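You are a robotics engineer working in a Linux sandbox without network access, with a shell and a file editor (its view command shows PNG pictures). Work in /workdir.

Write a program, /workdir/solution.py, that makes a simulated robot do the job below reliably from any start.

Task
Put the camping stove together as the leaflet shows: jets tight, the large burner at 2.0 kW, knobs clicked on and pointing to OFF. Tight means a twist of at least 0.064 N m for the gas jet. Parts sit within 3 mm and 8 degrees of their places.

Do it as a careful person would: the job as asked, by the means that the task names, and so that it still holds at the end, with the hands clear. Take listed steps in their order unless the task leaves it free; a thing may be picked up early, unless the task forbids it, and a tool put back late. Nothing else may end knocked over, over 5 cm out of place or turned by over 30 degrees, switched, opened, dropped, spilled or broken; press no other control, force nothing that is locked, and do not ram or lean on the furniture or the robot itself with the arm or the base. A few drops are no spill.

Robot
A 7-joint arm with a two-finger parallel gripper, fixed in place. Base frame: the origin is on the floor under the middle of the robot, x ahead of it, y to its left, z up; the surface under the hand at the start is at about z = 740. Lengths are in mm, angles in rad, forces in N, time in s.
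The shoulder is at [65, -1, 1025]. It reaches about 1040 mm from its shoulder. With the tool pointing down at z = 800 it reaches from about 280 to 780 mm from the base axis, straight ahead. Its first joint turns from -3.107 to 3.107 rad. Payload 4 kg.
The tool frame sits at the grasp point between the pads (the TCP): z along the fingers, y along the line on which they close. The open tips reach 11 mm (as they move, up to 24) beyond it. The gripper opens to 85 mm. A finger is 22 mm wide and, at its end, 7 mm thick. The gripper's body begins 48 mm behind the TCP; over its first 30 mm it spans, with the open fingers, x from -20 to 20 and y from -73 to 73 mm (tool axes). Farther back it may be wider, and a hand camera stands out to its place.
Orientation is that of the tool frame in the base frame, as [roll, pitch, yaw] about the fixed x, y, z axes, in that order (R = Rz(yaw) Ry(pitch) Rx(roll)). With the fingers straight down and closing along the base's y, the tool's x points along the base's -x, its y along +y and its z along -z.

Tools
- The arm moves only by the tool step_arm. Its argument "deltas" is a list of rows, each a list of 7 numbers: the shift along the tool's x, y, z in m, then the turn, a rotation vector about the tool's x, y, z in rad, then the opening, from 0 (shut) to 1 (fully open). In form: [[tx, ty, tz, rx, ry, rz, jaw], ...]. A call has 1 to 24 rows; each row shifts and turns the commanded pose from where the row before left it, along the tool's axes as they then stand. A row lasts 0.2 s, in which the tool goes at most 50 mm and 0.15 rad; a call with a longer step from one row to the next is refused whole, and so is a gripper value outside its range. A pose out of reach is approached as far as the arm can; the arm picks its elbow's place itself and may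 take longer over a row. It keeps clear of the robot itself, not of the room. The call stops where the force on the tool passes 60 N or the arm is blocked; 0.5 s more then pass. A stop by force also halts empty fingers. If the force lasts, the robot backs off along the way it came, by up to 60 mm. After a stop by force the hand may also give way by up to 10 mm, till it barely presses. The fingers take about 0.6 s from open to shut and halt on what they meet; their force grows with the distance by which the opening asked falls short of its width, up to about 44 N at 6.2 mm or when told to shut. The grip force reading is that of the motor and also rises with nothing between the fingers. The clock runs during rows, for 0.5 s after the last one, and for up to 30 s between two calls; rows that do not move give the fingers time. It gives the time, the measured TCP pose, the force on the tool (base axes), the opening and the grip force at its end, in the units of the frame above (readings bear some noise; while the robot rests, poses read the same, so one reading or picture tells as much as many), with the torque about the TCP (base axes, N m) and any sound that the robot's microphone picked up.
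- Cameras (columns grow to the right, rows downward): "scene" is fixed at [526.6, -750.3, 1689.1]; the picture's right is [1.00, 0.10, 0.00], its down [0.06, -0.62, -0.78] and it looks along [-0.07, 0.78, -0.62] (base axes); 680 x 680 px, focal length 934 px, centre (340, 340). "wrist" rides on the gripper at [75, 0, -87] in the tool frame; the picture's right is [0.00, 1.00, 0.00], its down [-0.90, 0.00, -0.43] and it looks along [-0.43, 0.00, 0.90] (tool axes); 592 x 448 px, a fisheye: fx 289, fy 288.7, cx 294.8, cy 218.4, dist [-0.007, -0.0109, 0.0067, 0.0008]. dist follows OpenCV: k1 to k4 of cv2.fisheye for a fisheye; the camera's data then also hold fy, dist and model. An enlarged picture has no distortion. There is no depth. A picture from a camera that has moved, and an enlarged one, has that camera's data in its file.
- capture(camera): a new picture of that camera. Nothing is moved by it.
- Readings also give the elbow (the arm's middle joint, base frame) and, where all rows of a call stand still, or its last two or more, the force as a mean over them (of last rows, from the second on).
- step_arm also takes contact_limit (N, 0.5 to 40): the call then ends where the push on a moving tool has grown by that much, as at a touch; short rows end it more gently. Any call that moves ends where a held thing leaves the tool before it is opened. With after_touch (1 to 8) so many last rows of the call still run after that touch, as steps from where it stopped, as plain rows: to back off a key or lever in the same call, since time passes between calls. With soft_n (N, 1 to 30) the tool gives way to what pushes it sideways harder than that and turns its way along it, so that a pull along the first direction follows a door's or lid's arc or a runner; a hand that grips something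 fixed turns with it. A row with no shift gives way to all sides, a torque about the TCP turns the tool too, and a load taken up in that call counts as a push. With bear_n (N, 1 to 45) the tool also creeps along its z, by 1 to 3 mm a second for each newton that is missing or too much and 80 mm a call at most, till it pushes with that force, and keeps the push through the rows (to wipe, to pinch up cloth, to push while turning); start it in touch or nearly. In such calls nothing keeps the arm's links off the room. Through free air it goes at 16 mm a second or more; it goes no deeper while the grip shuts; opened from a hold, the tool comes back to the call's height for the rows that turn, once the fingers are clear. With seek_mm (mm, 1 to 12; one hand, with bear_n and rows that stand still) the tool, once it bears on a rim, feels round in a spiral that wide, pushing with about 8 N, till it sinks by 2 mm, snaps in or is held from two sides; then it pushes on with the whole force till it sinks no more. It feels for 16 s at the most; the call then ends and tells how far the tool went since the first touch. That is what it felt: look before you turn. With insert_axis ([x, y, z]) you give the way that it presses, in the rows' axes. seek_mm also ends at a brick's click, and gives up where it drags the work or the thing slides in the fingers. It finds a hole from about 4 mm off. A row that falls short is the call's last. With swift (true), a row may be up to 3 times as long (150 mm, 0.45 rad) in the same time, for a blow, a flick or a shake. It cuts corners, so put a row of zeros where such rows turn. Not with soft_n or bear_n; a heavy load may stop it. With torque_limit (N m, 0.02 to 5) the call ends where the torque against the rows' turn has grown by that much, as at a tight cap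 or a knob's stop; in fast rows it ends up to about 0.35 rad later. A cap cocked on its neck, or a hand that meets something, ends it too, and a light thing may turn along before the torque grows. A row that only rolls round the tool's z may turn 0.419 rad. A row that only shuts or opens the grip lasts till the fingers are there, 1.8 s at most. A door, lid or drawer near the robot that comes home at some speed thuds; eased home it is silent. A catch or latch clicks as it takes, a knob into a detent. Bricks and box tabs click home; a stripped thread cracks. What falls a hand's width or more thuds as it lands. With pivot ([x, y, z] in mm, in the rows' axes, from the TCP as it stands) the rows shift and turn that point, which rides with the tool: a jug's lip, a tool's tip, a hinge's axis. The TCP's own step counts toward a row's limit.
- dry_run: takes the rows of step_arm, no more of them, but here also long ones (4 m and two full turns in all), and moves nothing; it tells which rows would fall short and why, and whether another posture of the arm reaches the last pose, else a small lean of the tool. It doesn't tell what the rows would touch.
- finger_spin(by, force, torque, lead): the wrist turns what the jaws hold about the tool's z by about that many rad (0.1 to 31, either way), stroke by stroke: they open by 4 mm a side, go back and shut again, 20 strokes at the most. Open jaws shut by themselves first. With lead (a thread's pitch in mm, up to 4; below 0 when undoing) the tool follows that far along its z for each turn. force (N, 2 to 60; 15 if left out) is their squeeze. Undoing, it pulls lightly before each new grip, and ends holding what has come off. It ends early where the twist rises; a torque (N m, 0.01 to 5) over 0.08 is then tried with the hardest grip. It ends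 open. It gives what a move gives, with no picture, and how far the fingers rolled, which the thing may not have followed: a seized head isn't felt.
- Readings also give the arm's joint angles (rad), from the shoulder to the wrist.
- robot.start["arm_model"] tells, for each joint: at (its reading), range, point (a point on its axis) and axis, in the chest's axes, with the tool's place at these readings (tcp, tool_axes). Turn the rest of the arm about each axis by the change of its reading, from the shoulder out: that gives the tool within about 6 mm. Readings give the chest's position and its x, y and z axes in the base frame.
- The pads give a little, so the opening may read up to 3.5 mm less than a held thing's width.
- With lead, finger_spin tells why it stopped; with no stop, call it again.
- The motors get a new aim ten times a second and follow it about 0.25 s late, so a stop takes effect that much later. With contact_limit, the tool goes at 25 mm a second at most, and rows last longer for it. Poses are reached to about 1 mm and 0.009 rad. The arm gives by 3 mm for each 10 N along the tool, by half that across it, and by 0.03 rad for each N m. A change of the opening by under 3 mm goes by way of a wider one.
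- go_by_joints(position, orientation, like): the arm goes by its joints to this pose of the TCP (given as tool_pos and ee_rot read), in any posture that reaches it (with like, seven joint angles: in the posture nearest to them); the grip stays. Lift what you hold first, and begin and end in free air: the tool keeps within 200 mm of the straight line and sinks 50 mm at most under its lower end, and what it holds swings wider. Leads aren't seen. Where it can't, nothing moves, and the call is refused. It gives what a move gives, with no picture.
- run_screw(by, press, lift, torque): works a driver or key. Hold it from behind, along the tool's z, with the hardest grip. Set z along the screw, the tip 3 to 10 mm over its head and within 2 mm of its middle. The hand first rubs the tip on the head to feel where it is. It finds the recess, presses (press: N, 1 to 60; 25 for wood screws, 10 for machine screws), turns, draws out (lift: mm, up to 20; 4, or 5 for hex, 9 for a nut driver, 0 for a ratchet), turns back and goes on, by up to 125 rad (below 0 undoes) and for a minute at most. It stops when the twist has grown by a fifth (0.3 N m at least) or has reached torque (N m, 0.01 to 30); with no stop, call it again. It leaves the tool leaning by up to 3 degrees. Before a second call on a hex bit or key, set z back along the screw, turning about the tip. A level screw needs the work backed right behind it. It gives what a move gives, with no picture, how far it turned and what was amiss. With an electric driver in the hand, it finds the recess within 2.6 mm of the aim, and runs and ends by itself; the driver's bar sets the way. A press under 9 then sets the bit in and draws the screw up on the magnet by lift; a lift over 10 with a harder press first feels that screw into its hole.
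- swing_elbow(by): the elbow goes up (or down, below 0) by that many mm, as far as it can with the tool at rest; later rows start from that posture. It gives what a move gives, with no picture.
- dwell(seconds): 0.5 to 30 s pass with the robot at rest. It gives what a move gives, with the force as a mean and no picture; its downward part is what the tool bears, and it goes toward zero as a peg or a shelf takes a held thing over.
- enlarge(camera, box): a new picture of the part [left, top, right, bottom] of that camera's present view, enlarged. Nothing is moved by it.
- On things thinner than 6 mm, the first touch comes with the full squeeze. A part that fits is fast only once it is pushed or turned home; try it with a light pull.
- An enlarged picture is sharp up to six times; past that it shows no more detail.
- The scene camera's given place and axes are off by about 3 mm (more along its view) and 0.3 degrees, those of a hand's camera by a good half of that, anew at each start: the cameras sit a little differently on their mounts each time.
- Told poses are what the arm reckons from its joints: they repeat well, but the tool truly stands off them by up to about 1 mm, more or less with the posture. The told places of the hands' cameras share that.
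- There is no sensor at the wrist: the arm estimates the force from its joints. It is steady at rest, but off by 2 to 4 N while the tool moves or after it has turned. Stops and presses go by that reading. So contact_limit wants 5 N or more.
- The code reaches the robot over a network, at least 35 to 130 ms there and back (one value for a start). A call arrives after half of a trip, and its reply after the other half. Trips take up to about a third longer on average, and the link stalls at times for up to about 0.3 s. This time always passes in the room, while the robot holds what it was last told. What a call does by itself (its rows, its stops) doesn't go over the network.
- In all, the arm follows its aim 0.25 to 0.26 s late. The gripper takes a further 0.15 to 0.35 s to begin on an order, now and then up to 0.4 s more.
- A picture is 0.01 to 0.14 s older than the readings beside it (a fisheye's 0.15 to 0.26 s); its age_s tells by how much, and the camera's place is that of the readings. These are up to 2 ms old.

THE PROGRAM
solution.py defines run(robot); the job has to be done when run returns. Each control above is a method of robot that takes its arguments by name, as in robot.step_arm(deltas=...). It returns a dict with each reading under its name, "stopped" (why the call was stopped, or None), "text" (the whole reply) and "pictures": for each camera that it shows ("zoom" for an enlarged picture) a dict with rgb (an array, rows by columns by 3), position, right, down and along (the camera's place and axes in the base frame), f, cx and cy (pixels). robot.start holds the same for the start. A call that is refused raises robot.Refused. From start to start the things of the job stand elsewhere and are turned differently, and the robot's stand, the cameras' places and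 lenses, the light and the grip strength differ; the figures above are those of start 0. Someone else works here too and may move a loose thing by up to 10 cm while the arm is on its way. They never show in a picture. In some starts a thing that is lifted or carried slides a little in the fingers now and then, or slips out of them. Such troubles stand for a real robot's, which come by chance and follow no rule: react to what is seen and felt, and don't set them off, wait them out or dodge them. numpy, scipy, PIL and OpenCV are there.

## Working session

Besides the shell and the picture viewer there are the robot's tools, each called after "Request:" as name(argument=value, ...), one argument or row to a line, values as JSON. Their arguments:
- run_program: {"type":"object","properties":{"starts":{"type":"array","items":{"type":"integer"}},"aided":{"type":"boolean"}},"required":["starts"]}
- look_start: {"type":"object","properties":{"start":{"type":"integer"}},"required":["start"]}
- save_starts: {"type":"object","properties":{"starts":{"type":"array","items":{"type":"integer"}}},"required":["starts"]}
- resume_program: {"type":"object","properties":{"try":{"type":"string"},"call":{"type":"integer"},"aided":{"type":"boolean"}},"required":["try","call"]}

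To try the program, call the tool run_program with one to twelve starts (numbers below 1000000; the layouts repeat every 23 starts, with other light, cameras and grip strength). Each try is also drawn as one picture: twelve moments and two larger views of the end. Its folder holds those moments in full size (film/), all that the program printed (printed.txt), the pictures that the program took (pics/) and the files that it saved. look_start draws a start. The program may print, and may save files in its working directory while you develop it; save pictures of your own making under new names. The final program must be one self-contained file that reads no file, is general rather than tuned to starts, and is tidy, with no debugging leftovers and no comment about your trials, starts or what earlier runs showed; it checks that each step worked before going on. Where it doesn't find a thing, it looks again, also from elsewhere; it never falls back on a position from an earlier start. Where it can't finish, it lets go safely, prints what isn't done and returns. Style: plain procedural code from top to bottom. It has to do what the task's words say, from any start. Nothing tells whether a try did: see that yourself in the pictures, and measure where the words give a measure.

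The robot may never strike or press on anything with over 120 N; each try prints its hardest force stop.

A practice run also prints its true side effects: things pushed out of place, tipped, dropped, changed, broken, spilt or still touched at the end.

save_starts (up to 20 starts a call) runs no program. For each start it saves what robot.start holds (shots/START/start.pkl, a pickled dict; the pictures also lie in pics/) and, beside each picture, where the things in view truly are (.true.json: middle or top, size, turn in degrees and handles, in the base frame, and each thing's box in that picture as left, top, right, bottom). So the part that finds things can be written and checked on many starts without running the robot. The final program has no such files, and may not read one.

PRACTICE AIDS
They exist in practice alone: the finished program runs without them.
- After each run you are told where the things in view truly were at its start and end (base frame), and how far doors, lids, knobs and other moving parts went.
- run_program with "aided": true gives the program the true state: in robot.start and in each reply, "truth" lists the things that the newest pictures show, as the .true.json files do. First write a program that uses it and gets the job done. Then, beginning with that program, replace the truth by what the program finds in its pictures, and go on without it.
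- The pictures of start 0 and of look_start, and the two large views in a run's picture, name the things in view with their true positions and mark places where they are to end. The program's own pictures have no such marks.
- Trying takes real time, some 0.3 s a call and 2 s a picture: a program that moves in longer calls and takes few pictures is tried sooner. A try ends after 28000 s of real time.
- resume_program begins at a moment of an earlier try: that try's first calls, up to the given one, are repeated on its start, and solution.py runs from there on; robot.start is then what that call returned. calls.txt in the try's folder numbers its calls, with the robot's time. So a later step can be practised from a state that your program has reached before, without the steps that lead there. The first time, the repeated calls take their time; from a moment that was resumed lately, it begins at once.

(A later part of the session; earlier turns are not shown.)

Request:
run_program(
  starts=[12,17,9,1,3,4,6,15],
  aided=true,
)

```text
start 12: the program ran to its end; ended at 1648 s after 664 calls; force stops 0; side effects: none; picture: runs/019_start12/film.png
truly, at the start (base frame, mm): stove body middle [467.0, 534.0, 786.0], turned -46.0 degrees; drip tray middle [106.0, 596.0, 749.0], turned -135.0 degrees; mixing tube middle [33.0, 673.0, 753.0], turned -28.0 degrees; large burner crown middle [648.0, 89.0, 748.0], turned 77.0 degrees; large burner cap middle [116.0, 853.0, 748.0], turned -66.0 degrees; pan support middle [232.0, 708.0, 775.0], turned 145.0 degrees; drip tray middle [554.0, 218.0, 749.0], turned -98.0 degrees; mixing tube middle [452.0, 313.0, 753.0], turned -25.0 degrees; small burner crown middle [46.0, 798.0, 748.0], turned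 -77.0 degrees; small burner cap middle [668.0, 282.0, 748.0], turned 45.0 degrees; pan support middle [772.0, 365.0, 775.0], turned -22.0 degrees; gas jet middle [191.0, 485.0, 747.0], turned -145.0 degrees; control knob middle [281.0, 500.0, 750.0], turned 48.0 degrees; gas jet middle [246.0, 422.0, 747.0], turned 91.0 degrees; control knob middle [337.0, 370.0, 750.0], turned -99.0 degrees
truly, at the end (base frame, mm): stove body middle [467.0, 534.0, 786.0], turned -46.0 degrees; drip tray middle [537.0, 480.0, 803.0], turned -47.0 degrees; large burner crown middle [416.0, 608.0, 828.0], turned 130.0 degrees; large burner cap middle [417.0, 609.0, 838.0], turned -92.0 degrees; pan support middle [416.0, 608.0, 829.0], turned 134.0 degrees; drip tray middle [416.0, 608.0, 803.0], turned -46.0 degrees; mixing tube middle [538.0, 480.0, 813.0], turned 0.0 degrees; small burner crown middle [538.0, 480.0, 828.0], turned -158.0 degrees; small burner cap middle [539.0, 481.0, 838.0], turned 49.0 degrees; pan support middle [539.0, 480.0, 829.0], turned 134.0 degrees; control knob middle [345.0, 539.0, 806.0], turned -46.0 degrees; control knob middle [466.0, 412.0, 806.0], turned -46.0 degrees
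Trying again: test drop.
Trying again: test drop.
Trying again: test drop.
Trying again: the tray is no longer where it was seen.
Trying again: test drop.
Trying again: test drop.
Trying again: test drop.
Trying again: test drop.
Trying again: test drop.
The stove is assembled.

start 17: the program ran to its end; ended at 1475 s after 595 calls; force stops 0; side effects: none; picture: runs/019_start17/film.png
truly, at the start (base frame, mm): stove body middle [485.0, 485.0, 786.0], turned -45.0 degrees; drip tray middle [166.0, 607.0, 749.0], turned 2.0 degrees; mixing tube middle [290.0, 438.0, 753.0], turned -135.0 degrees; large burner crown middle [753.0, 189.0, 748.0], turned -64.0 degrees; large burner cap middle [128.0, 765.0, 748.0], turned 178.0 degrees; pan support middle [347.0, 770.0, 775.0], turned -32.0 degrees; drip tray middle [624.0, 218.0, 749.0], turned -124.0 degrees; mixing tube middle [624.0, 53.0, 753.0], turned 34.0 degrees; small burner crown middle [63.0, 714.0, 748.0], turned 5.0 degrees; small burner cap middle [543.0, 106.0, 748.0], turned -115.0 degrees; pan support middle [835.0, 316.0, 775.0], turned -77.0 degrees; gas jet middle [307.0, 381.0, 747.0], turned -60.0 degrees; control knob middle [218.0, 485.0, 750.0], turned 21.0 degrees; gas jet middle [435.0, 286.0, 747.0], turned 19.0 degrees; control knob middle [461.0, 198.0, 750.0], turned 5.0 degrees
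truly, at the end (base frame, mm): stove body middle [485.0, 485.0, 786.0], turned -45.0 degrees; drip tray middle [433.0, 558.0, 803.0], turned -45.0 degrees; large burner crown middle [434.0, 557.0, 828.0], turned -28.0 degrees; large burner cap middle [433.0, 558.0, 838.0], turned 103.0 degrees; pan support middle [432.0, 557.0, 829.0], turned -45.0 degrees; drip tray middle [558.0, 433.0, 803.0], turned -44.0 degrees; mixing tube middle [558.0, 433.0, 813.0], turned 70.0 degrees; small burner crown middle [558.0, 433.0, 828.0], turned 112.0 degrees; small burner cap middle [558.0, 433.0, 838.0], turned -90.0 degrees; pan support middle [557.0, 433.0, 829.0], turned -135.0 degrees; control knob middle [363.0, 487.0, 806.0], turned -45.0 degrees; control knob middle [487.0, 363.0, 806.0], turned -45.0 degrees
Trying again: test drop.
Trying again: test drop.
Trying again: test drop.
Trying again: test drop.
The stove is assembled.

start 9: the program ran to its end; ended at 1349 s after 544 calls; force stops 0; side effects: none; picture: runs/019_start9/film.png
truly, at the start (base frame, mm): stove body middle [407.0, 484.0, 786.0], turned -46.0 degrees; drip tray middle [157.0, 639.0, 749.0], turned 49.0 degrees; mixing tube middle [268.0, 383.0, 753.0], turned -76.0 degrees; large burner crown middle [648.0, 96.0, 748.0], turned -112.0 degrees; large burner cap middle [337.0, 755.0, 748.0], turned 172.0 degrees; pan support middle [191.0, 848.0, 775.0], turned 10.0 degrees; drip tray middle [498.0, 176.0, 749.0], turned -135.0 degrees; mixing tube middle [519.0, 61.0, 753.0], turned -44.0 degrees; small burner crown middle [127.0, 496.0, 748.0], turned 111.0 degrees; small burner cap middle [709.0, 173.0, 748.0], turned -14.0 degrees; pan support middle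 [646.0, 297.0, 775.0], turned 42.0 degrees; gas jet middle [201.0, 484.0, 747.0], turned -83.0 degrees; control knob middle [44.0, 579.0, 750.0], turned 12.0 degrees; gas jet middle [248.0, 337.0, 747.0], turned -177.0 degrees; control knob middle [409.0, 240.0, 750.0], turned -42.0 degrees
truly, at the end (base frame, mm): stove body middle [407.0, 484.0, 786.0], turned -46.0 degrees; drip tray middle [356.0, 558.0, 803.0], turned -46.0 degrees; large burner crown middle [356.0, 557.0, 828.0], turned -87.0 degrees; large burner cap middle [356.0, 557.0, 838.0], turned 157.0 degrees; pan support middle [356.0, 558.0, 829.0], turned 44.0 degrees; drip tray middle [478.0, 431.0, 803.0], turned -46.0 degrees; small burner crown middle [478.0, 430.0, 828.0], turned 55.0 degrees; small burner cap middle [477.0, 430.0, 838.0], turned 27.0 degrees; pan support middle [478.0, 431.0, 829.0], turned 134.0 degrees; control knob middle [284.0, 488.0, 806.0], turned -46.0 degrees; control knob middle [407.0, 362.0, 806.0], turned -46.0 degrees
Trying again: the tray slipped.
Trying again: test drop.
Trying again: test drop.
Trying again: the large crown slipped.
Trying again: test drop.
Trying again: test drop.
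Trying again: test drop.
The stove is assembled.

start 1: the program ran to its end; ended at 1691 s after 652 calls; force stops 0; side effects: none; picture: runs/019_start1/film.png
truly, at the start (base frame, mm): stove body middle [450.0, 450.0, 786.0], turned -45.0 degrees; drip tray middle [154.0, 537.0, 749.0], turned 10.0 degrees; mixing tube middle [217.0, 438.0, 753.0], turned -82.0 degrees; large burner crown middle [683.0, 112.0, 748.0], turned -74.0 degrees; large burner cap middle [-4.0, 636.0, 748.0], turned 46.0 degrees; pan support middle [249.0, 718.0, 775.0], turned -20.0 degrees; drip tray middle [538.0, 135.0, 749.0], turned -121.0 degrees; mixing tube middle [329.0, 231.0, 753.0], turned -117.0 degrees; small burner crown middle [72.0, 609.0, 748.0], turned -30.0 degrees; small burner cap middle [587.0, 32.0, 748.0], turned 133.0 degrees; pan support middle [789.0, 369.0, 775.0], turned -91.0 degrees; gas jet middle [337.0, 359.0, 747.0], turned -120.0 degrees; control knob middle [267.0, 336.0, 750.0], turned 74.0 degrees; gas jet middle [339.0, 310.0, 747.0], turned 25.0 degrees; control knob middle [423.0, 205.0, 750.0], turned -96.0 degrees
truly, at the end (base frame, mm): stove body middle [450.0, 450.0, 786.0], turned -45.0 degrees; drip tray middle [397.0, 522.0, 803.0], turned -45.0 degrees; large burner crown middle [398.0, 522.0, 828.0], turned -30.0 degrees; large burner cap middle [398.0, 522.0, 838.0], turned -19.0 degrees; pan support middle [397.0, 522.0, 829.0], turned -45.0 degrees; drip tray middle [523.0, 397.0, 803.0], turned -45.0 degrees; small burner crown middle [523.0, 397.0, 828.0], turned -106.0 degrees; small burner cap middle [523.0, 397.0, 838.0], turned -157.0 degrees; pan support middle [522.0, 398.0, 829.0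], turned -135.0 degrees; control knob middle [452.0, 328.0, 806.0], turned -45.0 degrees; control knob middle [328.0, 452.0, 806.0], turned -45.0 degrees
Trying again: test drop.
Trying again: test drop.
Trying again: test drop.
Trying again: test drop.
Trying again: test drop.
Trying again: test drop.
Trying again: test drop.
The stove is assembled.

start 3: the program ran to its end; ended at 1903 s after 746 calls; force stops 0; side effects: none; picture: runs/019_start3/film.png
truly, at the start (base frame, mm): stove body middle [419.0, 486.0, 786.0], turned -44.0 degrees; drip tray middle [131.0, 584.0, 749.0], turned 16.0 degrees; mixing tube middle [178.0, 416.0, 753.0], turned -12.0 degrees; large burner crown middle [613.0, 45.0, 748.0], turned -57.0 degrees; large burner cap middle [77.0, 794.0, 748.0], turned 15.0 degrees; pan support middle [245.0, 716.0, 775.0], turned -25.0 degrees; drip tray middle [626.0, 250.0, 749.0], turned -137.0 degrees; mixing tube middle [266.0, 339.0, 753.0], turned 84.0 degrees; small burner crown middle [-24.0, 659.0, 748.0], turned -72.0 degrees; small burner cap middle [751.0, 157.0, 748.0], turned 67.0 degrees; pan support middle [749.0, 393.0, 775.0], turned 69.0 degrees; gas jet middle [245.0, 402.0, 747.0], turned -96.0 degrees; control knob middle [223.0, 464.0, 750.0], turned -136.0 degrees; gas jet middle [429.0, 255.0, 747.0], turned 168.0 degrees; control knob middle [362.0, 275.0, 750.0], turned -44.0 degrees
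truly, at the end (base frame, mm): stove body middle [419.0, 486.0, 786.0], turned -44.0 degrees; drip tray middle [365.0, 558.0, 803.0], turned -44.0 degrees; large burner crown middle [365.0, 558.0, 828.0], turned 38.0 degrees; large burner cap middle [366.0, 558.0, 838.0], turned -76.0 degrees; pan support middle [365.0, 558.0, 829.0], turned -44.0 degrees; drip tray middle [492.0, 436.0, 803.0], turned -43.0 degrees; small burner crown middle [492.0, 436.0, 828.0], turned 171.0 degrees; small burner cap middle [492.0, 436.0, 838.0], turned 143.0 degrees; pan support middle [492.0, 435.0, 829.0], turned 46.0 degrees; control knob middle [297.0, 486.0, 806.0], turned -44.0 degrees; control knob middle [423.0, 364.0, 806.0], turned -44.0 degrees
Trying again: test drop.
Trying again: test drop.
Trying again: test drop.
Trying again: test drop.
Trying again: the large crown is no longer where it was seen.
Trying again: test drop.
Trying again: test drop.
The stove is assembled.

start 4: the program ran to its end; ended at 1216 s after 503 calls; force stops 0; side effects: none; picture: runs/019_start4/film.png
truly, at the start (base frame, mm): stove body middle [379.0, 520.0, 786.0], turned -45.0 degrees; drip tray middle [103.0, 626.0, 749.0], turned 5.0 degrees; mixing tube middle [9.0, 553.0, 753.0], turned 136.0 degrees; large burner crown middle [627.0, 72.0, 748.0], turned -76.0 degrees; large burner cap middle [-87.0, 707.0, 748.0], turned -25.0 degrees; pan support middle [204.0, 792.0, 775.0], turned -159.0 degrees; drip tray middle [501.0, 201.0, 749.0], turned -134.0 degrees; mixing tube middle [469.0, 113.0, 753.0], turned -113.0 degrees; small burner crown middle [25.0, 712.0, 748.0], turned -133.0 degrees; small burner cap middle [660.0, 184.0, 748.0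], turned -51.0 degrees; pan support middle [613.0, 360.0, 775.0], turned 44.0 degrees; gas jet middle [215.0, 418.0, 747.0], turned 6.0 degrees; control knob middle [155.0, 444.0, 750.0], turned -71.0 degrees; gas jet middle [444.0, 266.0, 747.0], turned 169.0 degrees; control knob middle [264.0, 336.0, 750.0], turned -106.0 degrees
truly, at the end (base frame, mm): stove body middle [379.0, 521.0, 786.0], turned -45.0 degrees; drip tray middle [452.0, 469.0, 803.0], turned -45.0 degrees; large burner crown middle [327.0, 594.0, 828.0], turned -21.0 degrees; large burner cap middle [326.0, 594.0, 838.0], turned -30.0 degrees; pan support middle [326.0, 593.0, 829.0], turned -135.0 degrees; drip tray middle [326.0, 593.0, 803.0], turned -52.0 degrees; small burner crown middle [451.0, 469.0, 828.0], turned 69.0 degrees; small burner cap middle [451.0, 469.0, 838.0], turned 4.0 degrees; pan support middle [452.0, 469.0, 829.0], turned 135.0 degrees; control knob middle [257.0, 523.0, 806.0], turned -45.0 degrees; control knob middle [381.0, 398.0, 806.0], turned -45.0 degrees
Trying again: the tray is no longer where it was seen.
Trying again: the tray slipped.
Trying again: test drop.
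Trying again: test drop.
Trying again: test drop.
The stove is assembled.

start 6: the program ran to its end; ended at 1667 s after 631 calls; force stops 0; side effects: none; picture: runs/019_start6/film.png
truly, at the start (base frame, mm): stove body middle [430.0, 493.0, 786.0], turned -45.0 degrees; drip tray middle [140.0, 590.0, 749.0], turned 4.0 degrees; mixing tube middle [390.0, 274.0, 753.0], turned 146.0 degrees; large burner crown middle [554.0, 204.0, 748.0], turned 119.0 degrees; large burner cap middle [35.0, 671.0, 748.0], turned -25.0 degrees; pan support middle [228.0, 791.0, 775.0], turned -73.0 degrees; drip tray middle [736.0, 188.0, 749.0], turned -39.0 degrees; mixing tube middle [212.0, 400.0, 753.0], turned -85.0 degrees; small burner crown middle [-72.0, 686.0, 748.0], turned 139.0 degrees; small burner cap middle [602.0, 297.0, 748.0], turned 172.0 degrees; pan support middle [765.0, 399.0, 775.0], turned 120.0 degrees; gas jet middle [203.0, 453.0, 747.0], turned 0.0 degrees; control knob middle [58.0, 518.0, 750.0], turned 49.0 degrees; gas jet middle [258.0, 339.0, 747.0], turned 170.0 degrees; control knob middle [326.0, 367.0, 750.0], turned -94.0 degrees
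truly, at the end (base frame, mm): stove body middle [431.0, 494.0, 786.0], turned -45.0 degrees; drip tray middle [378.0, 566.0, 803.0], turned -45.0 degrees; large burner crown middle [378.0, 566.0, 828.0], turned 121.0 degrees; large burner cap middle [378.0, 566.0, 838.0], turned -19.0 degrees; pan support middle [378.0, 566.0, 829.0], turned -44.0 degrees; drip tray middle [503.0, 442.0, 803.0], turned -45.0 degrees; small burner crown middle [503.0, 442.0, 828.0], turned 94.0 degrees; small burner cap middle [503.0, 442.0, 838.0], turned -123.0 degrees; pan support middle [502.0, 442.0, 829.0], turned 135.0 degrees; control knob middle [433.0, 371.0, 806.0], turned -45.0 degrees; control knob middle [308.0, 496.0, 806.0], turned -45.0 degrees
Trying again: test drop.
Trying again: test drop.
Trying again: test drop.
Trying again: test drop.
Trying again: test drop.
The stove is assembled.

start 15: the program ran to its end; ended at 934 s after 400 calls; force stops 0; side effects: none; picture: runs/019_start15/film.png
truly, at the start (base frame, mm): stove body middle [431.0, 496.0, 786.0], turned -44.0 degrees; drip tray middle [138.0, 590.0, 749.0], turned 5.0 degrees; mixing tube middle [320.0, 378.0, 753.0], turned -140.0 degrees; large burner crown middle [634.0, 117.0, 748.0], turned -27.0 degrees; large burner cap middle [37.0, 700.0, 748.0], turned 134.0 degrees; pan support middle [250.0, 718.0, 775.0], turned -30.0 degrees; drip tray middle [537.0, 205.0, 749.0], turned -156.0 degrees; mixing tube middle [360.0, 328.0, 753.0], turned -123.0 degrees; small burner crown middle [188.0, 843.0, 748.0], turned 52.0 degrees; small burner cap middle [583.0, 324.0, 748.0], turned 69.0 degrees; pan support middle [749.0, 274.0, 775.0], turned -39.0 degrees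; gas jet middle [257.0, 416.0, 747.0], turned 23.0 degrees; control knob middle [257.0, 352.0, 750.0], turned 47.0 degrees; gas jet middle [402.0, 208.0, 747.0], turned -22.0 degrees; control knob middle [384.0, 277.0, 750.0], turned 53.0 degrees
truly, at the end (base frame, mm): stove body middle [431.0, 496.0, 786.0], turned -44.0 degrees; drip tray middle [377.0, 567.0, 803.0], turned -43.0 degrees; large burner crown middle [378.0, 568.0, 828.0], turned 19.0 degrees; large burner cap middle [378.0, 568.0, 838.0], turned 98.0 degrees; pan support middle [378.0, 568.0, 829.0], turned -44.0 degrees; drip tray middle [504.0, 445.0, 803.0], turned -44.0 degrees; small burner crown middle [504.0, 445.0, 828.0], turned -64.0 degrees; small burner cap middle [503.0, 445.0, 838.0], turned 175.0 degrees; pan support middle [504.0, 445.0, 829.0], turned 46.0 degrees; control knob middle [435.0, 373.0, 806.0], turned -45.0 degrees; control knob middle [308.0, 496.0, 806.0], turned -45.0 degrees
Trying again: test drop.
Trying again: the large cap slipped.
The stove is assembled.
```

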